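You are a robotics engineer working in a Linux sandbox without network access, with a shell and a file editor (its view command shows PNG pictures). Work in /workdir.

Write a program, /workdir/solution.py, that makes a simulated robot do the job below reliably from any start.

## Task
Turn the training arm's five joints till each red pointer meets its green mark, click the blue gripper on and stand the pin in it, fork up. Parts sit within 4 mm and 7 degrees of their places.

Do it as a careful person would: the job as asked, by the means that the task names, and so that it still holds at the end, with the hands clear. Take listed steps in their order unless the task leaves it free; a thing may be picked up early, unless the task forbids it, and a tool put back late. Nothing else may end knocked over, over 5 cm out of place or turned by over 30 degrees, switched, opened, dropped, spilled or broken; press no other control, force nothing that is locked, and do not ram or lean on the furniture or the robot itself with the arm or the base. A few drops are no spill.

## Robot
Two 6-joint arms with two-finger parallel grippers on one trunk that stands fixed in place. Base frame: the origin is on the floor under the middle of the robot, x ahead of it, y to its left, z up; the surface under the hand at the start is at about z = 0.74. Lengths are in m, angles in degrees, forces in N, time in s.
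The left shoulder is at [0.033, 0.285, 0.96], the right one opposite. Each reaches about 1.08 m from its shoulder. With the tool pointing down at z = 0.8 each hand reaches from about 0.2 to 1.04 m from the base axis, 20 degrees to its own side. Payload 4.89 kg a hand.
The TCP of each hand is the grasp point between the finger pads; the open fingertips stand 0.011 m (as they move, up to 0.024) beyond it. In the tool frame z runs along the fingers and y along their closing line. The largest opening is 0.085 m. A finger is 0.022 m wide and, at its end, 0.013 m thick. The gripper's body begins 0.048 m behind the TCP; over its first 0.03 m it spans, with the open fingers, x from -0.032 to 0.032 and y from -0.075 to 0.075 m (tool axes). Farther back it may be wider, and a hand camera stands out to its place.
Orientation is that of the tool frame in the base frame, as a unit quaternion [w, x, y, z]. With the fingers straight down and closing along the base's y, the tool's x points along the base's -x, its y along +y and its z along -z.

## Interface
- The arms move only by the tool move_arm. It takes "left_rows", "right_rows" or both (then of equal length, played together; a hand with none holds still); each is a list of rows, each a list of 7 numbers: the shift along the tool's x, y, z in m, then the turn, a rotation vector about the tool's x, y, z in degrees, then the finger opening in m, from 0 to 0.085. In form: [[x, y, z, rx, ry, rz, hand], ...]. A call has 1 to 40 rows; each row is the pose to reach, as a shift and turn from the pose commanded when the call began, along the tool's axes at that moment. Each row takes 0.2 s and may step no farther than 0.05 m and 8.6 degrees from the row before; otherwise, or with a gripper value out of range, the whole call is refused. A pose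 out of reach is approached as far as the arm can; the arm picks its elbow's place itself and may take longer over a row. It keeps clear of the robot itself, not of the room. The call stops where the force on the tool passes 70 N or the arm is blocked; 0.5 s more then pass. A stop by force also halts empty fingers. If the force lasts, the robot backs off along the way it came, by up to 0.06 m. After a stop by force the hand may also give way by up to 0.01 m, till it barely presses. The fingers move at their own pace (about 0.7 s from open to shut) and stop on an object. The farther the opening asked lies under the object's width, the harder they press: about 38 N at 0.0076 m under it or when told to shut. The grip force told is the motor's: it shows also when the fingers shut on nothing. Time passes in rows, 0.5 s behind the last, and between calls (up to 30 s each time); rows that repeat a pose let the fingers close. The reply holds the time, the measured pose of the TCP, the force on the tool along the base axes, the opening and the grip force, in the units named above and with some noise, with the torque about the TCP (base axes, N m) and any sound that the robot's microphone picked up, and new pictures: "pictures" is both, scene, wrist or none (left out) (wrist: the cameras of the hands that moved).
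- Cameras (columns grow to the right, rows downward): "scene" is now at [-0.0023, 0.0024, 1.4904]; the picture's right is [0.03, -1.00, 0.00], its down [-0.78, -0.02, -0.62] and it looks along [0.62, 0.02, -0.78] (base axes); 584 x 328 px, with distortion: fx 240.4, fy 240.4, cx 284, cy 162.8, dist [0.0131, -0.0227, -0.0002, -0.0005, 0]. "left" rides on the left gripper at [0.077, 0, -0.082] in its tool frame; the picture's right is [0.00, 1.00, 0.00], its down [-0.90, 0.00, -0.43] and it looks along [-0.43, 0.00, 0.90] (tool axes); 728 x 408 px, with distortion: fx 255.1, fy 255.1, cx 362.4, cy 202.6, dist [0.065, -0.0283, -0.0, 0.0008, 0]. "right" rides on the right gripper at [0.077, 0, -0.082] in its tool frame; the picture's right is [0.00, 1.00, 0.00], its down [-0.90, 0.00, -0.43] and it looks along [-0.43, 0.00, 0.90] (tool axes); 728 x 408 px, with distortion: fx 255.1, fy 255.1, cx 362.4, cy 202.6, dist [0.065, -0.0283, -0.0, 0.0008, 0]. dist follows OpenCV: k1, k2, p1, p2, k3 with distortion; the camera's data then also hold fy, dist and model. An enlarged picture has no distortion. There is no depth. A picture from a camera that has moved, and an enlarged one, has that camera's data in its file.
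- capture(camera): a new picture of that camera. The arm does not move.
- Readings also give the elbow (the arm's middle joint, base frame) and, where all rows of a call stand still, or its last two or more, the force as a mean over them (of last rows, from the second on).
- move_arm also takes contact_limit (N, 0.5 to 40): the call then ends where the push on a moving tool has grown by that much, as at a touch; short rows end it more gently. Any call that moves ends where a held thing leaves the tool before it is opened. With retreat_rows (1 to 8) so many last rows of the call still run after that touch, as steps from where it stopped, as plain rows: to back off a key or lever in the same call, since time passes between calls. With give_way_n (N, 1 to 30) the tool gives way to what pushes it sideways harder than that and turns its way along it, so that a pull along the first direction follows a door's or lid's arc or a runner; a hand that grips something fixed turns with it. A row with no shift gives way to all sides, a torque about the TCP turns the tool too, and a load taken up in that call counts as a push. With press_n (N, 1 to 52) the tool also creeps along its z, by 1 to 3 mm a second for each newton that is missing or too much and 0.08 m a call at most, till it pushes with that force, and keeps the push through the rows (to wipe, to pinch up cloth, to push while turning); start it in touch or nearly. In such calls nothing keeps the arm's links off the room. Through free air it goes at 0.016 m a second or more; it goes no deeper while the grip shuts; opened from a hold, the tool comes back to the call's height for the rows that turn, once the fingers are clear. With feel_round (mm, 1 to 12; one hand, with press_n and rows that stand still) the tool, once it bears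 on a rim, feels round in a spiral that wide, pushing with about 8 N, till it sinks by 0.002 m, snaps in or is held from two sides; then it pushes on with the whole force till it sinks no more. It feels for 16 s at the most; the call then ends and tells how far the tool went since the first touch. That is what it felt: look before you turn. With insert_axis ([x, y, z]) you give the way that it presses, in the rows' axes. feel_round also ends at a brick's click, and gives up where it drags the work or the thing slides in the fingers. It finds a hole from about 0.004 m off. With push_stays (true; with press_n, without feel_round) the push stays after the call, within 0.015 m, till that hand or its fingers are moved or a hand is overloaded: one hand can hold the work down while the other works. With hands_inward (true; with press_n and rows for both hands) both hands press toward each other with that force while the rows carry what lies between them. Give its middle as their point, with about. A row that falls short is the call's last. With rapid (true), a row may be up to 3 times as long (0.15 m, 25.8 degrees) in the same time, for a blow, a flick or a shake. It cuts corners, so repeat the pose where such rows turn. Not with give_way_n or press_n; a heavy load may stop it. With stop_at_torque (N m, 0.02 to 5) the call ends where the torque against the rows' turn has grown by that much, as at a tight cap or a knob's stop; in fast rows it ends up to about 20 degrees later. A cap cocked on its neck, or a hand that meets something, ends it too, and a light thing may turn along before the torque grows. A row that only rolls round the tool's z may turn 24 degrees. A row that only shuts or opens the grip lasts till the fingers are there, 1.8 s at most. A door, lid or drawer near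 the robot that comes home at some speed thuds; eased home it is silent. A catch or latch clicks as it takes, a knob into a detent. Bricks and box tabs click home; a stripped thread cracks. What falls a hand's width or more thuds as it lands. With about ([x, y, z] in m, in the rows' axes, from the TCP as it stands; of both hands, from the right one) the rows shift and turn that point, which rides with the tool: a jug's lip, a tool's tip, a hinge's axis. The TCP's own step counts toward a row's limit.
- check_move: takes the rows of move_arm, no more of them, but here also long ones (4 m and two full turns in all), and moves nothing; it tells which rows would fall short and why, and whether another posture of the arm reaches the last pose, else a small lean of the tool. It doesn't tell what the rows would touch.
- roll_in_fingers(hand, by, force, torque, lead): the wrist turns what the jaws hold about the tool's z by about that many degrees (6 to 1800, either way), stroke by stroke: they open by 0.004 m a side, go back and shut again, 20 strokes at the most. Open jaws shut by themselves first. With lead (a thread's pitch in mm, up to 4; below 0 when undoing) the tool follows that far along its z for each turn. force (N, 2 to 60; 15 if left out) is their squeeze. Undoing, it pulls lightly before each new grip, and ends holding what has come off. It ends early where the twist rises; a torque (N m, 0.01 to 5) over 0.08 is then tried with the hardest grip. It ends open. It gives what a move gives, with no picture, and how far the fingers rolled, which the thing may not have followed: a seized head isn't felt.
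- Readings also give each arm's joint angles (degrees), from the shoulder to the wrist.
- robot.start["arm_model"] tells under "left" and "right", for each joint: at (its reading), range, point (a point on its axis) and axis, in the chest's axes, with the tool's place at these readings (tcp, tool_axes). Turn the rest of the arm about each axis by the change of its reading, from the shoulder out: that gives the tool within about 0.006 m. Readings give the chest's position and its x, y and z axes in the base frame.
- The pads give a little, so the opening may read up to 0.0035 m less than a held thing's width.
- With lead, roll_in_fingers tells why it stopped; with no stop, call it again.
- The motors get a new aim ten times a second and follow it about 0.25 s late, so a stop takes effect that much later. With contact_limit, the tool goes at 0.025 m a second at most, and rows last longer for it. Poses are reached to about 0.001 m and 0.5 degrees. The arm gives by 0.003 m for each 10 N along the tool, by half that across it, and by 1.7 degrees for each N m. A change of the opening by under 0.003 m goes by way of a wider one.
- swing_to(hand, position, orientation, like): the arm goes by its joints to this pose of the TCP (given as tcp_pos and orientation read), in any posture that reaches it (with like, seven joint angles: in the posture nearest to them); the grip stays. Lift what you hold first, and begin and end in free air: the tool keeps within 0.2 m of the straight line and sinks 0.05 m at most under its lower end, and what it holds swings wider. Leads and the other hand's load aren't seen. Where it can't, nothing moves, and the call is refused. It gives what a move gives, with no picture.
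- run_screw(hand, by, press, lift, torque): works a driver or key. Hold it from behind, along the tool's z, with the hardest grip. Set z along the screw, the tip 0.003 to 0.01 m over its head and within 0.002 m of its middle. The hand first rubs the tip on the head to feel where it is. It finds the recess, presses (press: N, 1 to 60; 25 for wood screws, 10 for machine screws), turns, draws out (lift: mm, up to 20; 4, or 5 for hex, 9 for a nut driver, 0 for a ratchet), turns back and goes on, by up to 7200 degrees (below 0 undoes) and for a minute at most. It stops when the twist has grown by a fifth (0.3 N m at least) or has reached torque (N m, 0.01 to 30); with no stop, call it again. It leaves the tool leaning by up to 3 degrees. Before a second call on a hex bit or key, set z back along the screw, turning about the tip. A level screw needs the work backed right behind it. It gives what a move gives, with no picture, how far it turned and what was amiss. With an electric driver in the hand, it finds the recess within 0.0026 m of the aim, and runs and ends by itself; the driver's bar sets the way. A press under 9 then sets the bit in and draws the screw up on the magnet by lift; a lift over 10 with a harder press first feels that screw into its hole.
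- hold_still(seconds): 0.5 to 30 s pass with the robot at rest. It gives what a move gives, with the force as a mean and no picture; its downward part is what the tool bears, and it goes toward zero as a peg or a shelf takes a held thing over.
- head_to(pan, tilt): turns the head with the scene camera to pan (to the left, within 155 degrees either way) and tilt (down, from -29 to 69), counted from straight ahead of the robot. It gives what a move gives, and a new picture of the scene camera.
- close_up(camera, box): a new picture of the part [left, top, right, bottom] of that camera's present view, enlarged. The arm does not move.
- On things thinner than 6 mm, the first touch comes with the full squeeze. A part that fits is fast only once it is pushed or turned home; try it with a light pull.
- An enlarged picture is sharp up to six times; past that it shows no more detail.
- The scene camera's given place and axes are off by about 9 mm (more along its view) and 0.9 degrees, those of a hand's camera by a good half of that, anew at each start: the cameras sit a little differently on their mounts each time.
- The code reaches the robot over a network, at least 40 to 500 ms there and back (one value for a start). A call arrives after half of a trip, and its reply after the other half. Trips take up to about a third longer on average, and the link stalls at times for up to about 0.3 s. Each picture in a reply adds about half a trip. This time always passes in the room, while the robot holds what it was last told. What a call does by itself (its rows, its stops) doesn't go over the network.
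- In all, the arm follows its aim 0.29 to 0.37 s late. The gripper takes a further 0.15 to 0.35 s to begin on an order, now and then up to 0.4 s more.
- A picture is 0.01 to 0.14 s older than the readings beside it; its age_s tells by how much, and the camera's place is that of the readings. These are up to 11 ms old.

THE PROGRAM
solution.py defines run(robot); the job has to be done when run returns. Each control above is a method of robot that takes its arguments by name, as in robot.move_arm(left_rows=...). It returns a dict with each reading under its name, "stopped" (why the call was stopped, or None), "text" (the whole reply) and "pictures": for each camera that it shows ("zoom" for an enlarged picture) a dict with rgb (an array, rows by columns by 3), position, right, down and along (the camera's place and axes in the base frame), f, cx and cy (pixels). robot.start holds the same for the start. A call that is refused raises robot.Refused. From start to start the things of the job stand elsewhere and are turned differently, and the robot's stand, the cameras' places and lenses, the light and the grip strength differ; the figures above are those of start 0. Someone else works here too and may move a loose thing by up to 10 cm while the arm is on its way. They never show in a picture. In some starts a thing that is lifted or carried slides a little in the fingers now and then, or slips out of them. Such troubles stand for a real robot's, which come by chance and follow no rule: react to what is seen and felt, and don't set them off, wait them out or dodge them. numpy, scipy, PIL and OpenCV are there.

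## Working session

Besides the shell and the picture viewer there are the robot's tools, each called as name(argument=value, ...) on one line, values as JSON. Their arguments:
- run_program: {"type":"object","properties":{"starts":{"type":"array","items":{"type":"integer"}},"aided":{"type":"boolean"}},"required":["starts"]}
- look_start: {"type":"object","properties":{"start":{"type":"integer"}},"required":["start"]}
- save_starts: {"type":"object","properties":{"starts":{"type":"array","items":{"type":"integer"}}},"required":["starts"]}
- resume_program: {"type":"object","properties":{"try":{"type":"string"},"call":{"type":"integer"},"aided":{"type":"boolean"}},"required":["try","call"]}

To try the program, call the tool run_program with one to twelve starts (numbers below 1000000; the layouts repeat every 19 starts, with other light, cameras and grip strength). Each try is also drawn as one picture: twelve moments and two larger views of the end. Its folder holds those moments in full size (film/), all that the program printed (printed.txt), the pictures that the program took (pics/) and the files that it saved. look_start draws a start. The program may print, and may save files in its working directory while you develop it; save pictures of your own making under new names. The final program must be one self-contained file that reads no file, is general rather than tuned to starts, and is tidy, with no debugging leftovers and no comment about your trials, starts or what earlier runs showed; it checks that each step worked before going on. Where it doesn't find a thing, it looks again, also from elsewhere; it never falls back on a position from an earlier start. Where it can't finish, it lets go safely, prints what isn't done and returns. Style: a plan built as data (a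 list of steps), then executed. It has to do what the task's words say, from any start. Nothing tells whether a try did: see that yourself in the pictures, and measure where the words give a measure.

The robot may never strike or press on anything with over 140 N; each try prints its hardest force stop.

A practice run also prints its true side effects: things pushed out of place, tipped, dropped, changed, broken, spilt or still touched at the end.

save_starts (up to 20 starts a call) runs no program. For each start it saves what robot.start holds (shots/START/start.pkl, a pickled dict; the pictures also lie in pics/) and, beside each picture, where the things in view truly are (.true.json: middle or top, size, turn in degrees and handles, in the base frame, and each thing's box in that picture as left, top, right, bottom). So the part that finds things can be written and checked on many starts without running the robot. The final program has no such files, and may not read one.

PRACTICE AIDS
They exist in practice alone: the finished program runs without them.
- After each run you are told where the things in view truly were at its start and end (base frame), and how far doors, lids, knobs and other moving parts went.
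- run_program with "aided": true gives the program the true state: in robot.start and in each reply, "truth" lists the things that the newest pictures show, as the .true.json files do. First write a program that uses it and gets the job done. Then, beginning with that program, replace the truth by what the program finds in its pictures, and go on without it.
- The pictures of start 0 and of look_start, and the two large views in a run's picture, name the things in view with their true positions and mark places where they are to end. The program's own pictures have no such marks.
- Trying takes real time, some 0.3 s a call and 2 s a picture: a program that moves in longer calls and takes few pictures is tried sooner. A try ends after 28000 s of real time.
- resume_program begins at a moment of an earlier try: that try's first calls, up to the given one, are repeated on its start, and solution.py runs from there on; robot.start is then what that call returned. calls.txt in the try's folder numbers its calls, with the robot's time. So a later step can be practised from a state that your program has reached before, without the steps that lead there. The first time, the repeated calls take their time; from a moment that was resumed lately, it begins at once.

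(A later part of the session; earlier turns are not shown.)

View /workdir/dev/m169a.png

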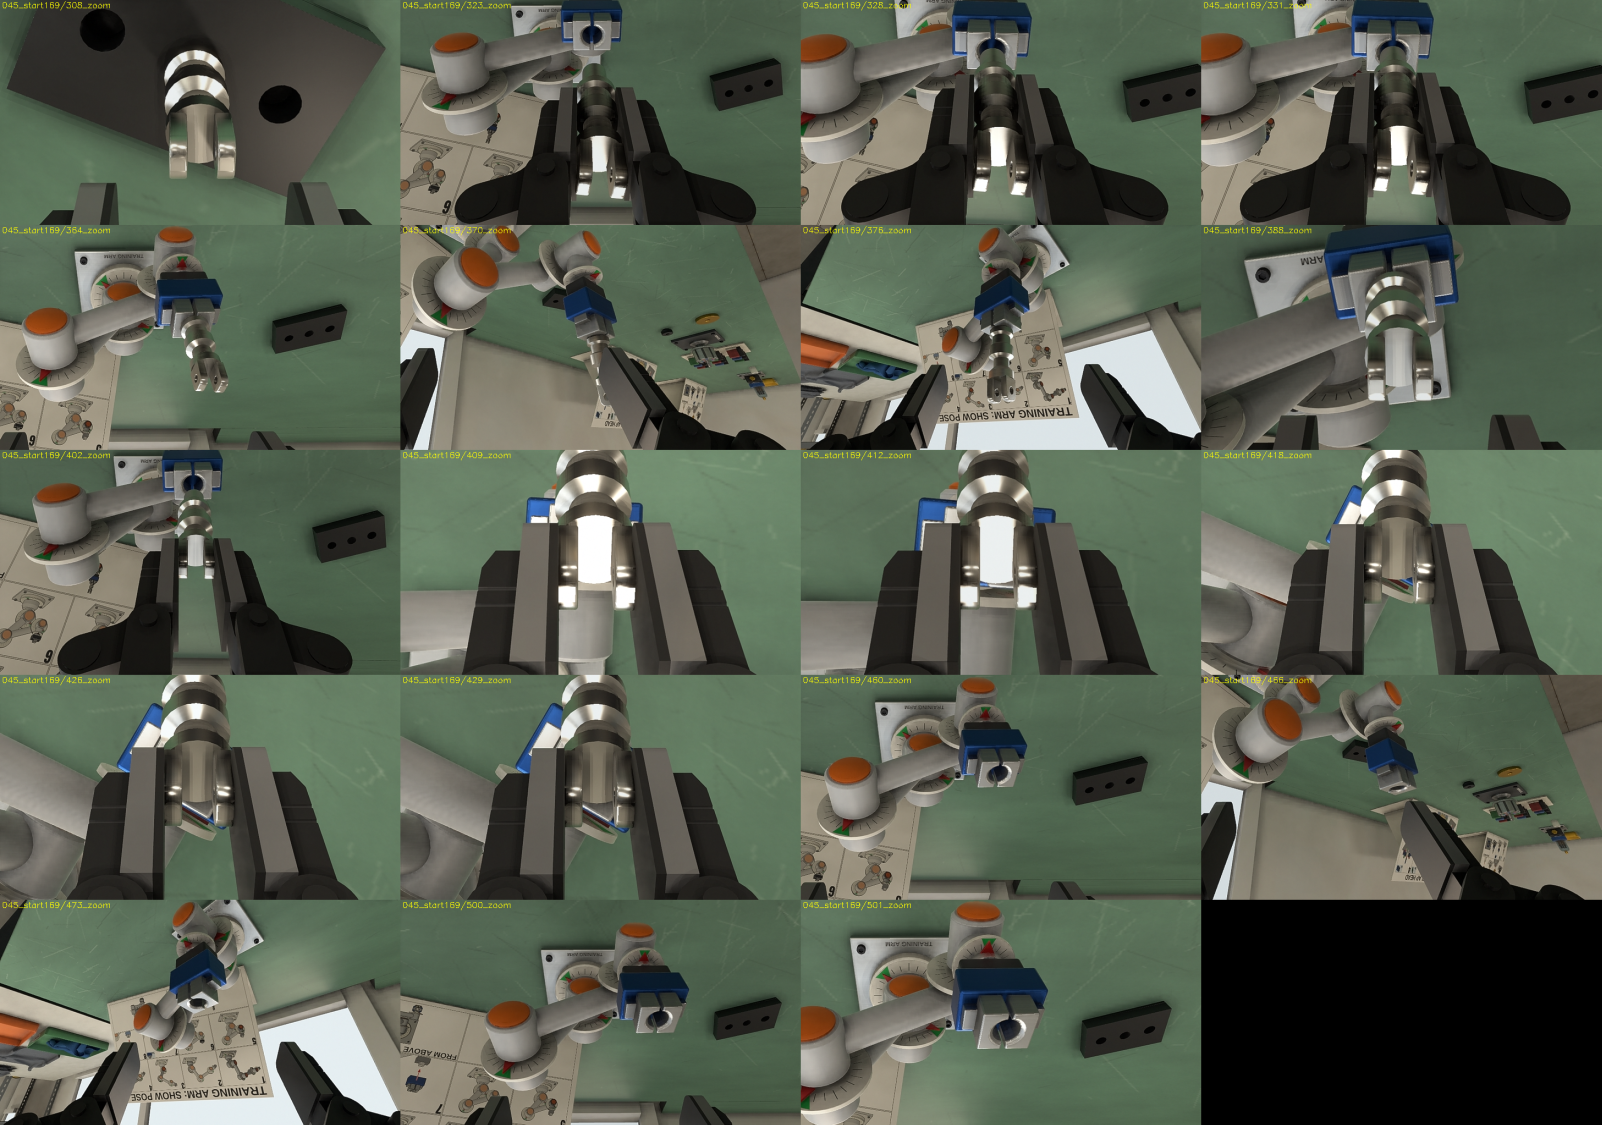

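```bash
cd /workdir && cat src/c_find.py
```

```text
# ---------------------------------------------------------------- finding things

BENCH_GREEN = (0.345, 0.44, 0.365)


def colour_mask(view, colour):
    """The pixels of that colour in a wide view, with the colours balanced on the green of the bench."""
    rgb = cv2.GaussianBlur(view.rgb.astype(np.float32), (0, 0), 0.6)
    green = rgb[..., 1] ** 2 / (rgb[..., 0] * rgb[..., 2] + 400)
    rgb *= BENCH_GREEN / np.median(rgb[green >= np.percentile(green, 80)], axis=0)
    hue, saturation, value = cv2.split(cv2.cvtColor(rgb, cv2.COLOR_RGB2HSV))
    bench = (2 * rgb[..., 1] > 1.09 * (rgb[..., 0] + rgb[..., 2])) & (hue > 70) & (hue < 180)
    return {"orange": (hue > 5) & (hue < 42) & (saturation > 0.38),
            "blue": (hue > 198) & (hue < 250) & (saturation > 0.46),
            "black": ~bench & (saturation < 0.4) & (value < 0.33), "bench": bench}[colour]


def silhouette(view, solids, height):
    """The pixels in which the solids hide the level at that height, and a rim round them."""
    rows, columns = view.rgb.shape[:2]
    pixels = np.stack(np.meshgrid(np.arange(0, columns, 2), np.arange(0, rows, 2)), -1)
    mask = hidden(view.on_level(pixels.reshape(-1, 2), height), view.pose[:3, 3], solids)
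    return cv2.dilate(cv2.resize(mask.reshape(pixels.shape[:2]).astype(np.uint8), (columns, rows)), np.ones((5, 5))) > 0


def spots(view, colour, height, least, most):
    """Where patches of that colour and about that size lie, if they are at that height."""
    mask = cv2.morphologyEx(colour_mask(view, colour).astype(np.uint8), cv2.MORPH_CLOSE, np.ones((3, 3)))
    _, _, stats, centres = cv2.connectedComponentsWithStats(mask)
    places = view.on_level(centres[1:], height)
    sizes = np.sqrt(stats[1:, cv2.CC_STAT_AREA]) / view.scale(places)
    return places[(sizes > least) & (sizes < most)]


def specks(view, height, known):
    """Places on a level where something small and full of corners lies amid the green, the loneliest first."""
    span = int(0.03 * view.scale(view.on_level(view.centre, height)))
    red, green, blue = cv2.split(view.soft)
    free = (~silhouette(view, known + view.cover, height - 0.01)).astype(np.float32)
    window = (3 * span, 3 * span)
    share = cv2.blur(free * (green > np.maximum(red, blue) + 3), window) / (cv2.blur(free, window) + 0.02)
    gx, gy = (cv2.Sobel(green, -1, *order) * free for order in ((1, 0), (0, 1)))
    xx, yy, xy = (cv2.GaussianBlur(term, (0, 0), span / 2) for term in (gx * gx, gy * gy, gx * gy))
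    corners = (xx + yy - np.hypot(xx - yy, 2 * xy)) * free * (share > 0.5)
    rows, columns = np.nonzero((corners == cv2.dilate(corners, np.ones((2 * span, 2 * span)))) & (corners > 150))
    return view.on_level(np.c_[columns, rows][np.argsort(-share[rows, columns])], height)


def changes_since(before, now, height, known):
    """Places on a level where two pictures from one place differ, the clearest first."""
    pixels = np.stack(np.meshgrid(*map(np.arange, now.rgb.shape[1::-1])), -1)
    then = sampled(before.soft, before.pixels(now.on_level(pixels, height)))
    then *= np.median(now.soft / (then + 1), (0, 1))
    near = np.ones((3, 3))
    gap = np.maximum(now.soft - cv2.dilate(then, near), cv2.erode(then, near) - now.soft).max(2)
    gap = cv2.GaussianBlur(np.clip(gap, 0, 30) * ~silhouette(now, known, height - 0.01), (0, 0), 4)
    rows, columns = np.nonzero((gap == cv2.dilate(gap, np.ones((25, 25)))) & (gap > 3))
    return now.on_level(np.c_[columns, rows][np.argsort(-gap[rows, columns])], height)


def likeliest(view, solids, poses, span, others=(), steps=12):
    """The poses, each slid on its level by up to span, in so many steps, to suit the picture; the best first."""
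    rated = []
    for pose in poses:
        edges = view.edges(placed(solids, pose) + unlined(others), 1.5 * span / steps)
        slide, score = view.best_slide(edges, span, span / steps)
        foot = pose[:3, 3]
        rated.append((score, shift(view.on_level(view.pixels(foot) + slide, foot[2]) - foot) @ pose))
    return [pose for score, pose in sorted(rated, key=lambda pair: -pair[0]) if score > 0]


def fitted(solids, pose, views, spread, others=(), frame=None, **options):
    """The pose that suits the views best. The spread applies along and about the frame's axes."""
    frame = shift(pose[:3, 3]) if frame is None else frame

    def changed(changes):
        return frame @ pose_of(changes) @ inv(frame) @ pose

    return changed(fit(lambda changes: placed(solids, changed(changes)) + unlined(others), spread, views,
                       step=0.001, **options))


ON_LEVEL = (0.004, 0.004, 0, 0, 0, 6)
FAINT, FAIR, SURE = 0.28, 0.48, 0.6   # shares of a thing's edges that show
IN_SIGHT = 0.5                        # the share of a part's edges that should not be hidden


def best_of(solids, poses, views, others, least=0.0):
    """The pose that the views bear out best, and how well."""
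    matches = [(pose, support(placed(solids, pose), views, others, least)) for pose in poses]
    return max(matches, key=lambda match: match[1], default=(None, 0.0))


def rolled(pose, views, others, most, step):
    """The pin's pose turned about its own axis, by up to about `most` degrees, to suit the views."""
    poses = [fitted(PIN.solids, pose @ turn(Z, roll), views, (0, 0, 0, 0, 0, 0.7 * step), others, pose)
             for roll in sorted(range(-most, most + 1, step), key=abs)]
    return best_of(PIN.solids, poses, views, others)[0]


def best_match(view, solids, poses, span, others=()):
    """The best pose on the level near one of the given, and how well the picture bears it out.

    A lying pin gleams in streaks that mislead a coarse search, and may have rolled any way.
    """
    tricky = solids is PIN.solids and is_lying(poses[0])
    poses = likeliest(view, solids, poses, span, others, 25 if tricky else 12)[:3 + len(poses) // 12]
    if tricky:
        poses = likeliest(view, solids, poses, 0.6 * span, others, 24)
    poses = [fitted(solids, pose, [view], ON_LEVEL, others) for pose in poses]
    if tricky and poses:
        pose = best_of(solids, poses, [view], others, IN_SIGHT)[0]
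        lengthwise = shift(PIN.middle(pose)) @ turn(Z, np.degrees(np.arctan2(pose[1, 2], pose[0, 2])))
        poses += [fitted(solids, pose @ turn(Z, roll), [view], (0.003, 0.003, 0, 15, 0, 5), others, lengthwise)
                  for roll in range(0, 180, 26)]
    return best_of(solids, poses, [view], others, IN_SIGHT)


def propped(part, pose, views, others):
    """The pose refitted in height and tilt too, as the part may rest on the edge of something."""
    middle = shift(part.middle(pose))
    for _ in range(2):
        pose = fitted(part.solids, pose, views, (0.002, 0.002, 0.004, 5, 5, 5), others, middle, reaches=WIDER)
    return pose


def in_fingers(part, tool, held, view, others):
    """The pose of a part that was last known at `held` in the tool's frame, and how well it shows.

    The less the picture bears that out, the farther the part is thought to have slid.
    One picture tells the pin's roll poorly, so a small change in that counts only in part.
    """
    def refit(pose, spread=(0.0007, 0.0004, 0.0004, 0.3, 0.1, 0.3), **options):
        return fitted(part.solids, pose, [view], spread, others, tool, **options)

    def snug(poses, roll):
        pose = best_of(part.solids, poses, [view], others, IN_SIGHT)[0]
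        pose = refit(rolled(pose, [view], others, roll, 10)) if part is PIN else pose
        return best_of(part.solids, [pose], [view], others, IN_SIGHT)

    pose, share = snug([refit(tool @ held)], 20)
    for enough, tip, span, roll in ((0.76, 12, 0.006, 20), (SURE, 42, 0.016, 90)):
        if share < enough:
            slid, better = snug([refit(tool @ turn(Y, angle) @ held, (0.002, 0.0004, 0.004, 0.5, 4, 0.5), spans=(span,))
                                 for angle in range(-tip, tip + 1, 6)], roll)
            if better > share + 0.08:
                pose, share = slid, better
    change = vector_of(inv(tool @ held) @ pose)[5]
    return (pose @ turn(Z, -0.65 * change) if part is PIN and abs(change) < 10 else pose), share


def fallen(part, view, spot, span, others):
    """The part's likeliest pose near the spot, whichever way up it is, and how well it shows."""
    matches = [best_match(view, part.solids, turned_about(spot, rest, step=6 if is_lying(rest) else 12), span, others)
               for rest in part.rests]
    return max(matches, key=lambda match: match[1])


def turned_about(place, rest=np.eye(4), whole=360, step=12):
    return [shift(place) @ turn(Z, yaw) @ rest for yaw in range(0, whole, step)]


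def arm_guesses(view, table):
    """Poses of the training arm's base, taking each orange patch for its shoulder's cap."""
    cap = moved(link_poses(np.eye(4), LEAFLET_ANGLES)[2], (0.02, 0, 0))
    return [shift(spot) @ turn(Z, yaw) @ shift(-cap)
            for spot in spots(view, "orange", table + cap[2], 0.008, 0.05) for yaw in range(-36, 37, 6)]


def leaflet_walls(view, bench, table, known):
    """Points on upright walls over and behind the lower edges of tall, bright things such as the leaflets.

    An edge is taken to run on, behind the known solids too, until the bench shows above it.
    """
    def is_bare(feet, back):
        board = feet[:, None] + np.outer(np.arange(0.015, 0.17, 0.015), Z + LEAFLET_LEAN * back)
        return sampled(bench, view.pixels(board)).mean(1) > 0.1

    light = cv2.blur(view.rgb.mean(2), (3, 3))
    rows, columns = np.nonzero(((bench[5:-3] > bench[4:-4]) & (light[:-8] > 1.15 * light[8:]))[:, ::4])
    feet = view.on_level(np.c_[4 * columns, rows + 5], table)
    feet = feet[~hidden(feet, view.pose[:3, 3], known)]
    feet = feet[~is_bare(feet, X)] if len(feet) else feet
    groups, walls = connected_components(norm(feet[:, None] - feet, axis=2) < 0.03)[1], [np.zeros((0, 3))]
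    for group in np.flatnonzero(np.bincount(groups) > 4):
        middle = feet[groups == group].mean(0)
        along = np.linalg.svd(feet[groups == group] - middle)[2][0]
        back = np.cross(along, Z) * np.sign(along[1])
        for way in (along, -along) if back[0] > 0.7 else ():
            edge = middle + np.outer(np.arange(0, 0.45, 0.012), way)
            edge = edge[:np.r_[is_bare(edge, back), True].argmax() + 1]
            wall = edge[:, None] + np.outer(np.arange(0, 0.3, 0.015), Z)
            walls += [*wall] + [column + depth * back for depth in (0.06, 0.12, 0.18) for column in wall[::-3, ::2]]
    return np.vstack(walls)


Surroundings = namedtuple("Surroundings", "walls keep_off near right")


def surroundings(view, base, known):
    """Points on the leaflets, points that keep the hands off what lies behind the bench and to its right,
    the x of its near edge and the y of its right one."""
    bench, (x, y, table) = cv2.medianBlur(colour_mask(view, "bench").astype(np.uint8), 5), base[:3, 3]

    def edge(rows, percentile):
        pixels = np.c_[np.arange(len(rows)), rows][bench.any(0)]
        return np.percentile(view.on_level(pixels, table)[:, 0], percentile) if len(pixels) else x

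    far = max(edge(bench.argmax(0), 70), x + 0.3) - 0.01
    near = np.clip(edge(len(bench) - bench[::-1].argmax(0), 40), x - 0.4, x - 0.2)
    labels = cv2.connectedComponents(bench)[1]
    top = np.argwhere(labels == np.bincount(labels.ravel(), bench.ravel()).argmax())[:, ::-1]
    right = min(np.percentile(view.on_level(top, table)[:, 1], 0.2), y - 0.3)
    behind = product([far], np.arange(-0.7, 0.9, 0.03), table + np.arange(0, 0.6, 0.03))
    beside = product(np.arange(near, far, 0.04), right - np.arange(0.02, 0.3, 0.04), [table + 0.07])
    walls = leaflet_walls(view, bench, table, known)
    walls = walls[(walls[:, 0] < far) & (walls[:, 1] > right - 0.05)]
    return Surroundings(walls, np.array([*behind, *beside]), near, right)
```

```bash
cd /workdir && cat dev/hook.py; cat dev/st.py | head -60; cat runs/045_start169/pics/402_zoom.json; cat build.sh
```

```text
# ======================= dev logging
import pickle, time
np.set_printoptions(precision=2, suppress=True, linewidth=200)
LOG = open('log.txt', 'w')
KEEP = []
def log(*a):
    print(*a, file=LOG, flush=True)
def keep(tag, view, solids, others=()):
    im = view.rgb[..., ::-1].copy()
    for p in view.edges(solids + unlined(others), 0.0015).pixel:
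        cv2.circle(im, tuple(int(round(v * 16)) for v in p), 10, (0, 255, 255), -1, cv2.LINE_AA, 4)
    if view.rgb.shape[1] > 600: im = cv2.rotate(im, cv2.ROTATE_180)
    cv2.putText(im, tag, (3, 14), 0, 0.5, (0, 0, 255), 1)
    cv2.imwrite(f'ov_{len(KEEP):03d}.jpg', im); KEEP.append(tag)
    return len(KEEP) - 1
def wrap(cls, name, after=None, before=None):
    f = getattr(cls, name) if cls else globals()[name]
    def g(*a, **k):
        if before: before(*a, **k)
        r = f(*a, **k)
        if after: after(r, *a, **k)
        return r
    g.__name__ = name
    setattr(cls, name, g) if cls else globals().__setitem__(name, g)
def v6(p):
    v = vector_of(p); return np.r_[v[:3] * 1000, v[3:]]
TRUE = {}
NOW = [0]; LAST = ['']
def seen(r, hand, reply):
    NOW[0] = reply.get('t', NOW[0])
    for k in reply.get('truth') or []: TRUE[k['name']] = k
    if reply.get('stopped'): log('   STOPPED', reply['stopped'][:150], hand.force)
    LAST[0] = reply['text']
    if 'heard:' in reply['text'] and 'snap' in reply['text'] or 'pop' in reply['text'] or 'thud' in reply['text']:
        log('   heard', [l for l in reply['text'].splitlines() if l.startswith('heard')])
wrap(Hand, 'note', seen)
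wrap(Hand, 'follow', lambda r, h, poses, **k: r or log('   SHORT', h.name, len(poses), v6(poses[-1]), v6(h.pose), h.joints, LAST[0][:400].replace('\n', ' | ')))
wrap(Job, 'recover', None, lambda j: log('   RECOVER', j.setbacks))
wrap(Job, 'calibrate', lambda r, j: log('calibrated', j.hand.name, v6(j.base), j.angles, j.hand.mount * [1000, 1000, 1000, 1, 1, 1]))
wrap(Job, 'read_arm', lambda r, j: log('angles', j.angles, 'offset %.1f' % (j.offset(j.angles) * 1000), 'support', np.array([j.link_support(j.views, k, j.angles) or 0 for k in range(6)]), len(j.views) // 2, keep('arm', j.views[-2], j.arm()), keep('arm', j.views[-1], j.arm())))
wrap(Job, 'felt_angles', lambda r, j, *a: log('   felt', r, 'F', j.hand.force))
wrap(Job, 'close_in', lambda r, j, tool, w: log('grip', j.hand.name, 'tilt %.0f' % tilt_of(tool), 'w', w, j.hand.width, 'F', j.hand.force - r, j.hand.joints.round()))
wrap(None, 'best_match', lambda r, view, solids, poses, span, others=(), **k: log('match', len(solids), len(poses), None if r[0] is None else v6(r[0]), '%.2f' % r[1], None if r[0] is None else keep('match', view, placed(solids, r[0]), others)))
_look = Job.look_at_load
def look(j, *a):
    h = j.hand; held = h.load[1]; views = []
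    f = h.view
    h.view = lambda *b: views.append(f(*b)) or views[-1]
    try:
        return _look(j, *a)
    finally:
        del h.view
        if h.load and views:
            P = placed(h.load[0].solids, h.pose @ h.load[1])
            pickle.dump(plain(dict(view=views[-1], tool=h.pose, held=held, part=h.load[0], width=h.width, others=j.arm())), open(f'held_{len(KEEP):03d}.pkl', 'wb'))
            log('sight held', v6(inv(held) @ h.load[1]), 'support %.2f' % support(P, views[-1:], j.arm()), 'w', h.width, keep('sight', views[-1], P + j.arm()))
Job.look_at_load = look
SEAT = []
wrap(Job, 'sight', lambda r, j, seat: (log('      seat', (r[:3, 3] - seat[:3, 3]) * 1000), SEAT.__setitem__(slice(None), [r])))
def loaded(r, j):
    if SEAT and j.hand.load:
        log('   at', v6(inv(SEAT[0]) @ j.hand.pose @ j.hand.load[1])[:3].round(1), 'F', j.hand.force, *j.hand.sounds)
wrap(Job, 'check_load', loaded)
wrap(Job, 'let_go', lambda *a: SEAT.clear())
wrap(Job, 'near_seat', lambda r, j, part, views, *a: r is not None and log('near seat', part.name, v6(inv(j.flange() @ part.seat) @ r)))
def found(r, j, part):
    t = TRUE.get({'pin': 'sample clevis pin'}.get(part.name, part.name), {})
    log('FOUND', part.name, (part.middle(r) * 1000).round(1), 'axis', r[:3, 2], 'true', t.get('centre'), 't', NOW[0])
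wrap(Job, 'find', found)
wrap(Job, 'note_surroundings', lambda r, j: log('edge %.3f %.3f' % (j.around.near - j.base[0, 3], j.around.right - j.base[1, 3]), len(j.around.walls)))
def routed(r, j, goal):
    if r and j.hand.load and len(r) > 6:
        P = np.array([j.hand.load_at(p) for p in r])
        log('route', j.hand.name, len(r), 'rows', (P[:, 2] > 0.89).sum(), 'high; top %.2f, to edge %.2f, length %.2f' % (P[:, 2].max() - j.table, P[:, 0].min() - j.around.near, norm(np.diff(P, axis=0), axis=1).sum()))
wrap(Job, 'route', routed)
wrap(Hand, 'first_missed', lambda r, h, stops: r is None or log('   missed', h.name, r, len(stops), h.joints.round(), stops[r].round(), WHY[0]))
WHY = ['']
wrap(Job, 'set_aside', lambda *a: log('SET ASIDE'))
wrap(Job, 'look_again', lambda r, j, part, *a: log('again', (part.middle(r) * 1000).round(1), 'axis', r[:3, 2]))
wrap(None, 'changes_since', lambda r, *a: log('changes', r[:5, :2].round(2).tolist()))
_print = print
def print(*a, **k):
    _print(*a, **k)
    if not k: _print('PRINT', *a, file=LOG, flush=True)

# ---- state snapshots for resuming
CALLS = [0]
class Counting:
    def __init__(s, robot): s._r = robot; s.start = robot.start; s.Refused = robot.Refused
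    def __getattr__(s, name):
        f = getattr(s._r, name)
        def g(**k):
            CALLS[0] += 1
            r = f(**k)
            if name == 'check_move': WHY[0] = r['text'][26:150].replace('\n', ' ')
            return r
        return g
VERBOSE = False
PARTS = {p.name: p for p in (GRIPPER, PIN)}
def plain(v):
    if isinstance(v, Part): return ('#part', v.name)
    if isinstance(v, Solid): return ('#solid', tuple(v))
    if isinstance(v, Surroundings): return ('#around', tuple(v))
    if isinstance(v, View): return ('#view', dict(jpg=cv2.imencode('.png', v.rgb)[1], f=v.focal, c=v.centre + .5, pose=v.pose))
    if isinstance(v, (list, tuple)): return type(v)(plain(x) for x in v)
    if isinstance(v, dict): return {k: (np.zeros(x.shape[:2], np.uint8) if k == 'rgb' else plain(x)) for k, x in v.items()}
    return v
def unplain(v):
    if isinstance(v, tuple) and len(v) == 2 and isinstance(v[0], str) and v[0] == '#view':
        d = v[1]; P = d['pose']
        return View(dict(rgb=cv2.imdecode(d['jpg'], 1), f=d['f'], cx=d['c'][0], cy=d['c'][1], position=P[:3, 3], right=P[:3, 0], down=P[:3, 1], along=P[:3, 2]), np.zeros(6))
    if isinstance(v, tuple) and len(v) == 2 and isinstance(v[0], str) and v[0][0] == '#': return PARTS[v[1]] if v[0] == '#part' else (Solid if v[0] == '#solid' else Surroundings)(*v[1])
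    if isinstance(v, (list, tuple)): return type(v)(unplain(x) for x in v)
    if isinstance(v, dict): return {k: unplain(x) for k, x in v.items()}
    return v
COUNT = [0]
def snapshot(j, words):
    f = lambda o: plain({k: ([] if k == 'views' else v) for k, v in o.__dict__.items() if k not in ('robot', 'head', 'hands', 'hand')})
    COUNT[0] += 1
    log('==', COUNT[0], words, 't', NOW[0], 'cpu', round(time.process_time()), 'call', CALLS[0])
    pickle.dump(dict(job=f(j), head=f(j.head), hands=[f(h) for h in j.hands], hand=j.hands.index(j.hand), calls=CALLS[0], done=list(DONE)),
                open(f'state_{COUNT[0]}.pkl', 'wb'))
DONE = set()
def logged(step):
    def action(j, *a):
        snapshot(j, step.words); getattr(j, step.action.__name__)(*a)
        if not step.check: DONE.add(step.words)
    return step._replace(action=action)
PLAN = [logged(s) for s in PLAN]
def restore(robot, s):
    def make(cls, d):
        o = cls.__new__(cls); o.__dict__.update(unplain(d)); o.robot = robot; return o
    j = make(Job, s['job']); j.head = make(Head, s['head']); j.hands = [make(Hand, h) for h in s['hands']]; j.hand = j.hands[s['hand']]
    CALLS[0] = s['calls']; DONE.update(s['done'])
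    return j
STATE = None
EXPERIMENT = None
_run = run
def run(robot):
    robot = Counting(robot)
    if STATE is None: return _run(robot)
    import base64, zlib
    s = pickle.loads(zlib.decompress(base64.b64decode(STATE))); j = restore(robot, s)
    if EXPERIMENT and EXPERIMENT(j, robot): return
    print('left', [step.words for step in execute([step for step in PLAN if step.words not in DONE], j)])
"""load a saved state offline: j = state('022_start18', 34)"""
exec(open('/workdir/dev/lib.py').read())
PARTS = {p.name: p for p in (GRIPPER, PIN)}
def unplain(v):
    if isinstance(v, tuple) and len(v) == 2 and isinstance(v[0], str) and v[0] == '#view':
        d = v[1]; P = d['pose']
        return View(dict(rgb=cv2.imdecode(d['jpg'], 1), f=d['f'], cx=d['c'][0], cy=d['c'][1], position=P[:3, 3], right=P[:3, 0], down=P[:3, 1], along=P[:3, 2]), np.zeros(6))
    if isinstance(v, tuple) and len(v) == 2 and isinstance(v[0], str) and v[0][0] == '#': return PARTS[v[1]] if v[0] == '#part' else (Solid if v[0] == '#solid' else Surroundings)(*v[1])
    if isinstance(v, (list, tuple)): return type(v)(unplain(x) for x in v)
    if isinstance(v, dict): return {k: unplain(x) for k, x in v.items()}
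    return v
def state(run,n):
    s=pickle.load(open(f'/workdir/runs/{run}/state_{n}.pkl','rb'))
    def make(cls,d):
        o=cls.__new__(cls); o.__dict__.update(unplain(d)); o.robot=None; return o
    j=make(Job,s['job']); j.head=make(Head,s['head']); j.hands=[make(Hand,h) for h in s['hands']]; j.hand=j.hands[s['hand']]
    if hasattr(j,'walls'): j.around=Surroundings(j.walls[j.walls[:,0]<j.walls[:,0].max()] if len(j.walls) else j.walls,j.walls[-1080:],j.edge if hasattr(j,'edge') else 0.2,-0.6)
    for h in j.hands: h.dead_ends=getattr(h,'dead_ends',[])
    j.rests=getattr(j,"rests",[])
    return j
Hand.first_missed=lambda *a:None
def pics_at(run,place,j,most=0.3,first=0):
    """hand close-ups centred on a place"""
    out=[]
    for f in sorted(glob.glob(f'/workdir/runs/{run}/pics/*_zoom.json'),key=lambda f:int(f.split('/')[-1].split('_')[0])):
        p=json.load(open(f)); l=moved(inv(camera_pose(p)),place)
        if int(f.split('/')[-1].split('_')[0])<first or not 0<l[2]<most: continue
        px=l[:2]/l[2]*p['f']+(p['cx'],p['cy'])
        if norm(px-(364,204))<120: out.append(f.replace('.json','.png'))
    return out
{"position": [0.3083, -0.0147, 1.1512], "right": [-0.0002, 0.9998, -0.0203], "down": [0.9022, 0.0089, 0.4312], "along": [0.4313, -0.0181, -0.902], "f": 543.7, "cx": 331.0, "cy": 77.6, "age_s": 0.02}#!/bin/sh
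cd /workdir
cat src/*.py "$@" > solution.py
python3 -c "import ast;ast.parse(open('solution.py').read())" && wc -l solution.py
```

```bash
cd /workdir && cat src/b_vision.py
```

```text
# ---------------------------------------------------------------- fitting shapes to pictures

def _strokes(start, end, size, step):
    """Points along a straight edge, short of its corners, and their direction."""
    start, end = np.array(start, float), np.array(end, float)
    count = max(2, int(norm((end - start) * size) / step))
    margin = min(0.15, 1 / count)
    return start + np.outer(np.linspace(margin, 1 - margin, count), end - start), np.tile(end - start, (count, 1))


def edge_points(solid, eye, step):
    """The edges of a solid that face the eye: points and tangents in its unit coordinates."""
    eye = moved(inv(solid.map), eye)
    size = norm(solid.map[:3, :3], axis=0)
    found = [(np.zeros((0, 3)), np.zeros((0, 3)))]
    if solid.round:
        if "side" in solid.edges and norm(eye[:2]) > 1.05:
            for sign in (-1, 1):
                a = np.arctan2(eye[1], eye[0]) + sign * np.arccos(1 / norm(eye[:2]))
                found.append(_strokes([np.cos(a), np.sin(a), -1], [np.cos(a), np.sin(a), 1], size, step))
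        a = np.linspace(0, 2 * np.pi, max(12, int(2 * np.pi * size[0] / step)), endpoint=False)
        ring = np.c_[np.cos(a), np.sin(a), 0 * a]
        wall = ring @ eye > 1
        for name, end in (("top", 1), ("foot", -1)):
            face = eye[2] * end > 1
            seen = (wall | face) & (name in solid.edges) | (wall ^ face) & ("outline" in solid.edges)
            found.append((ring[seen] + end * Z, np.cross(Z, ring[seen])))
        if "arch" in solid.edges:
            found = [(points[points[:, 0] < 0], tangents[points[:, 0] < 0]) for points, tangents in found]
    else:
        core = 1 - solid.bevel / size
        for axis, u, v in product(range(3), (-1, 1), (-1, 1)):
            signs, along = np.roll([0.0, u, v], axis), np.eye(3)[axis] * core
            faces = np.sum(signs * eye > core)
            name = ("foot", "side", "top")[int(signs[2]) + 1]
            if faces and name in solid.edges or faces == 1 and "outline" in solid.edges:
                across = np.abs(np.cross(along, (eye - signs * core) * size))
                middle = signs * (core + (1 - core) * across / norm(across))
                found.append(_strokes(middle - along, middle + along, size, step))
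    return np.vstack([f[0] for f in found]), np.vstack([f[1] for f in found])


def in_the_way(points, eye, solids):
    """The indices of the solids that may lie between the eye and the points."""
    maps = np.array([solid.map for solid in solids])
    radii, towards = norm(maps[:, :3, :3], axis=(1, 2)), maps[:, :3, 3] - eye
    rays = (points - eye) / norm(points - eye, axis=1, keepdims=True)
    ahead = np.max(rays @ towards.T, axis=0, initial=0)
    return np.flatnonzero((towards ** 2).sum(1) - ahead ** 2 < radii ** 2)


def hidden(points, eye, solids, owners=-1):
    """Which points lie behind a solid other than their owner."""
    behind = np.zeros(len(points), bool)
    length = norm(points - eye, axis=1)
    for index in in_the_way(points, eye, solids):
        solid = solids[index]
        unit = inv(solid.map)
        origin, rays = moved(unit, eye), (points - eye) @ unit[:3, :3].T + 1e-12
        first, second = (-1 - origin) / rays, (1 - origin) / rays
        enter, leave = np.minimum(first, second), np.maximum(first, second)
        if solid.round:
            a, b = (rays[:, :2] ** 2).sum(1), rays[:, :2] @ origin[:2]
            root = np.sqrt(np.maximum(b * b - a * (origin[:2] @ origin[:2] - 1), 0))
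            enter[:, :2], leave[:, :2] = ((-b - root) / a)[:, None], ((-b + root) / a)[:, None]
        enter, leave = enter.max(1), leave.min(1)
        behind |= (enter < leave) & (leave > 0) & (enter < 1 - 0.0004 / length) & (owners != index)
    return behind


def camera_pose(picture):
    pose = shift(picture["position"])
    pose[:3, :3] = Rotation.from_matrix(
        np.column_stack([picture[axis] for axis in ("right", "down", "along")])).as_matrix()
    return pose


Edges = namedtuple("Edges", "owner unit pixel normal scale")


class View:
    """An enlarged picture. `mount` corrects its camera's given pose; `cover` are solids in the way."""

    def __init__(self, picture, mount, cover=()):
        self.rgb = np.ascontiguousarray(picture["rgb"])
        self.focal, self.centre = picture["f"], np.array([picture["cx"], picture["cy"]]) - 0.5
        self.given, self.cover = camera_pose(picture), list(cover)
        self.pose = self.given @ pose_of(mount)
        self.tones = np.sqrt(self.rgb.astype(np.float32) * 255)
        self.soft = cv2.GaussianBlur(self.tones, (0, 0), 0.9)
        self.flows = {}

    def pixels(self, points):
        local = (points - self.pose[:3, 3]) @ self.pose[:3, :3]
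        return local[..., :2] / np.maximum(local[..., 2:], 1e-3) * self.focal + self.centre

    def scale(self, points):
        """Pixels per metre at the points."""
        return self.focal / np.maximum((points - self.pose[:3, 3]) @ self.pose[:3, 2], 1e-3)

    def on_level(self, pixels, height):
        """Where the rays through the pixels meet a level plane."""
        flat = (np.asarray(pixels, float) - self.centre) / self.focal
        rays = flat @ self.pose[:3, :2].T + self.pose[:3, 2]
        return self.pose[:3, 3] + rays * (height - self.pose[2, 3]) / np.minimum(rays[..., 2:], -1e-3)

    def inside(self, pixels):
        return ((pixels > 4) & (pixels < np.array(self.rgb.shape[1::-1]) - 5)).all(-1)

    def edges(self, solids, step):
        """The solids' edges as they would show in this picture."""
        eye = self.pose[:3, 3]
        found = {k: edge_points(solid, eye, step) for k, solid in enumerate(solids) if solid.edges}
        owner = np.concatenate([np.full(len(points), k) for k, (points, _) in found.items()])
        unit, tangent = map(np.vstack, zip(*found.values()))
        points = on_solids(solids, owner, unit)
        pixel = self.pixels(points)
        along = self.pixels(on_solids(solids, owner, unit + 0.01 * tangent)) - pixel
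        normal = along[:, ::-1] * (-1, 1) / (norm(along, axis=1, keepdims=True) + 1e-12)
        seen = self.inside(pixel) & ~hidden(points, eye, solids + self.cover, owner)
        return Edges(owner[seen], unit[seen], pixel[seen], normal[seen], self.scale(points)[seen])

    def nearest(self, edges, reach):
        """For each edge point, the offset in pixels to the likeliest edge in the picture, and its weight."""
        reach = np.maximum(reach * edges.scale, 2.0)[:, None]
        steps = np.arange(-np.ceil(reach.max()) - 2, np.ceil(reach.max()) + 3)
        across = edges.pixel[:, None] + steps[:, None] * edges.normal[:, None]
        along = (edges.normal[:, ::-1] * (1, -1))[:, None]
        profile = sum(sampled(self.soft, across + k * along) for k in (-2, 0, 2)) / 3
        slope = norm(profile[:, 2:] - profile[:, :-2], axis=2)
        before, at, after = slope[:, :-2], slope[:, 1:-1], slope[:, 2:]
        offset = steps[2:-2] + 0.5 * (before - after) / np.minimum(before - 2 * at + after, -1e-6)
        peak = (at >= before) & (at > after) & (at > 6) & (np.abs(offset) < reach)
        merit = np.where(peak, np.sqrt(at) * np.exp(-(steps[2:-2] / reach) ** 2), 0)
        best = np.arange(len(merit)), merit.argmax(1)
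        return np.where(peak, offset, 0)[best], np.where(peak, np.minimum(at / 25, 1), 0)[best]

    def flow(self, blur):
        """The direction of the picture's edges as a doubled angle, of length 1 where they are clear."""
        if blur not in self.flows:
            soft = cv2.GaussianBlur(self.tones, (0, 0), 0.8 * blur + 0.5)
            gx, gy = (cv2.Sobel(soft, -1, *order) * blur / 4 for order in ((1, 0), (0, 1)))
            xx, yy, xy = (gx * gx).sum(2), (gy * gy).sum(2), (gx * gy).sum(2)
            self.flows[blur] = np.dstack([xx - yy, 2 * xy]) / (xx + yy + 15 ** 2)[..., None]
        return self.flows[blur]

    def best_slide(self, edges, span, grain):
        """The slide in pixels, within span, that lays the edges best on the picture's, and its score."""
        if len(edges.pixel) < 10:
            return np.zeros(2), 0.0
        scale = np.median(edges.scale)
        blur = max(1, int(grain * scale))
        steps = np.arange(-int(span * scale / blur), int(span * scale / blur) + 1) * float(blur)
        slides = np.stack(np.meshgrid(steps, steps), -1).reshape(-1, 2)
        some = np.linspace(0, len(edges.pixel) - 1, min(len(edges.pixel), 250)).astype(int)
        nx, ny = edges.normal[some].T
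        flow = sampled(self.flow(blur), edges.pixel[some, None] + slides, cv2.BORDER_CONSTANT)
        scores = np.einsum("psk,kp->s", flow, np.array([nx * nx - ny * ny, 2 * nx * ny])) / len(some)
        return slides[scores.argmax()], float(scores.max())


def sampled(image, pixels, border=cv2.BORDER_REPLICATE):
    return cv2.remap(image, pixels.astype(np.float32), None, cv2.INTER_LINEAR, borderMode=border)


def on_solids(solids, owner, unit):
    maps = np.array([solid.map for solid in solids])[owner]
    return np.einsum("nij,nj->ni", maps[:, :3, :3], unit) + maps[:, :3, 3]


FINE = (0.003, 0.002, 0.0015, 0.001, 0.0007)
WIDER = (0.006, 0.004) + FINE
WIDEST = (0.01,) + WIDER


def fit(model, spread, views, spans=(), reaches=FINE, step=0.002):
    """The changes, of about the given spread, with which model(changes) matches the views best.

    The model returns solids and may move the views' cameras. Each of the spans first
    slides the whole outline by up to that far; the reaches then bound the search per point.
    """
    spread = np.array(spread, float)
    free = np.flatnonzero(spread)
    changes = np.zeros(len(spread))
    for span, reach in [(span, 0.003) for span in spans] + [(0, reach) for reach in reaches]:
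        solids = model(changes)
        matches = []
        for view in views:
            edges = view.edges(solids, step)
            if len(edges.pixel):
                if span:
                    edges = edges._replace(pixel=edges.pixel + view.best_slide(edges, span, span / 20)[0])
                offset, weight = view.nearest(edges, reach)
                matches.append((view, edges, edges.pixel + offset[:, None] * edges.normal, weight))
        if not matches:
            break

        def misses(guess):
            shapes = model(guess)
            return np.concatenate([
                ((view.pixels(on_solids(shapes, e.owner, e.unit)) - target) * e.normal).sum(1) / e.scale
                for view, e, target, _ in matches])

        miss, strength = misses(changes), np.concatenate([match[3] for match in matches])
        slopes = np.column_stack([misses(changes + nudge) - miss for nudge in np.diag(spread / 1000)[free]]) * 1000
        prior, move = changes[free] / spread[free], np.zeros(len(free))
        for _ in range(6):
            weight = strength / (1 + ((miss + slopes @ move) / (span / 2 or reach / 3)) ** 2) ** 2 / MM ** 2
            move = -np.linalg.solve(slopes.T @ (slopes * weight[:, None]) + np.eye(len(free)),
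                                    slopes.T @ (weight * miss) + prior)
        changes[free] += move * spread[free]
    model(changes)
    return changes


def support(solids, views, others=(), least=0.0):
    """The share of the solids' visible edges that the pictures bear out; low if they hardly show.

    At the least, that share of all their edges counts as visible.
    """
    hits, count = [], 0
    for view in views:
        edges = view.edges(solids + unlined(others), 0.0015)
        count += least and sum(len(edge_points(solid, view.pose[:3, 3], 0.0015)[0]) for solid in solids)
        if len(edges.pixel):
            offset, weight = view.nearest(edges, 0.001)
            hits += list((weight > 0) & (np.abs(offset) < np.maximum(0.0005 * edges.scale, 0.8)))
    return sum(hits) / (max(len(hits), least * count) + 10)


def unlined(solids):
    """The solids as mere cover, with no edges to match."""
    return [solid._replace(edges=[]) for solid in solids]
```

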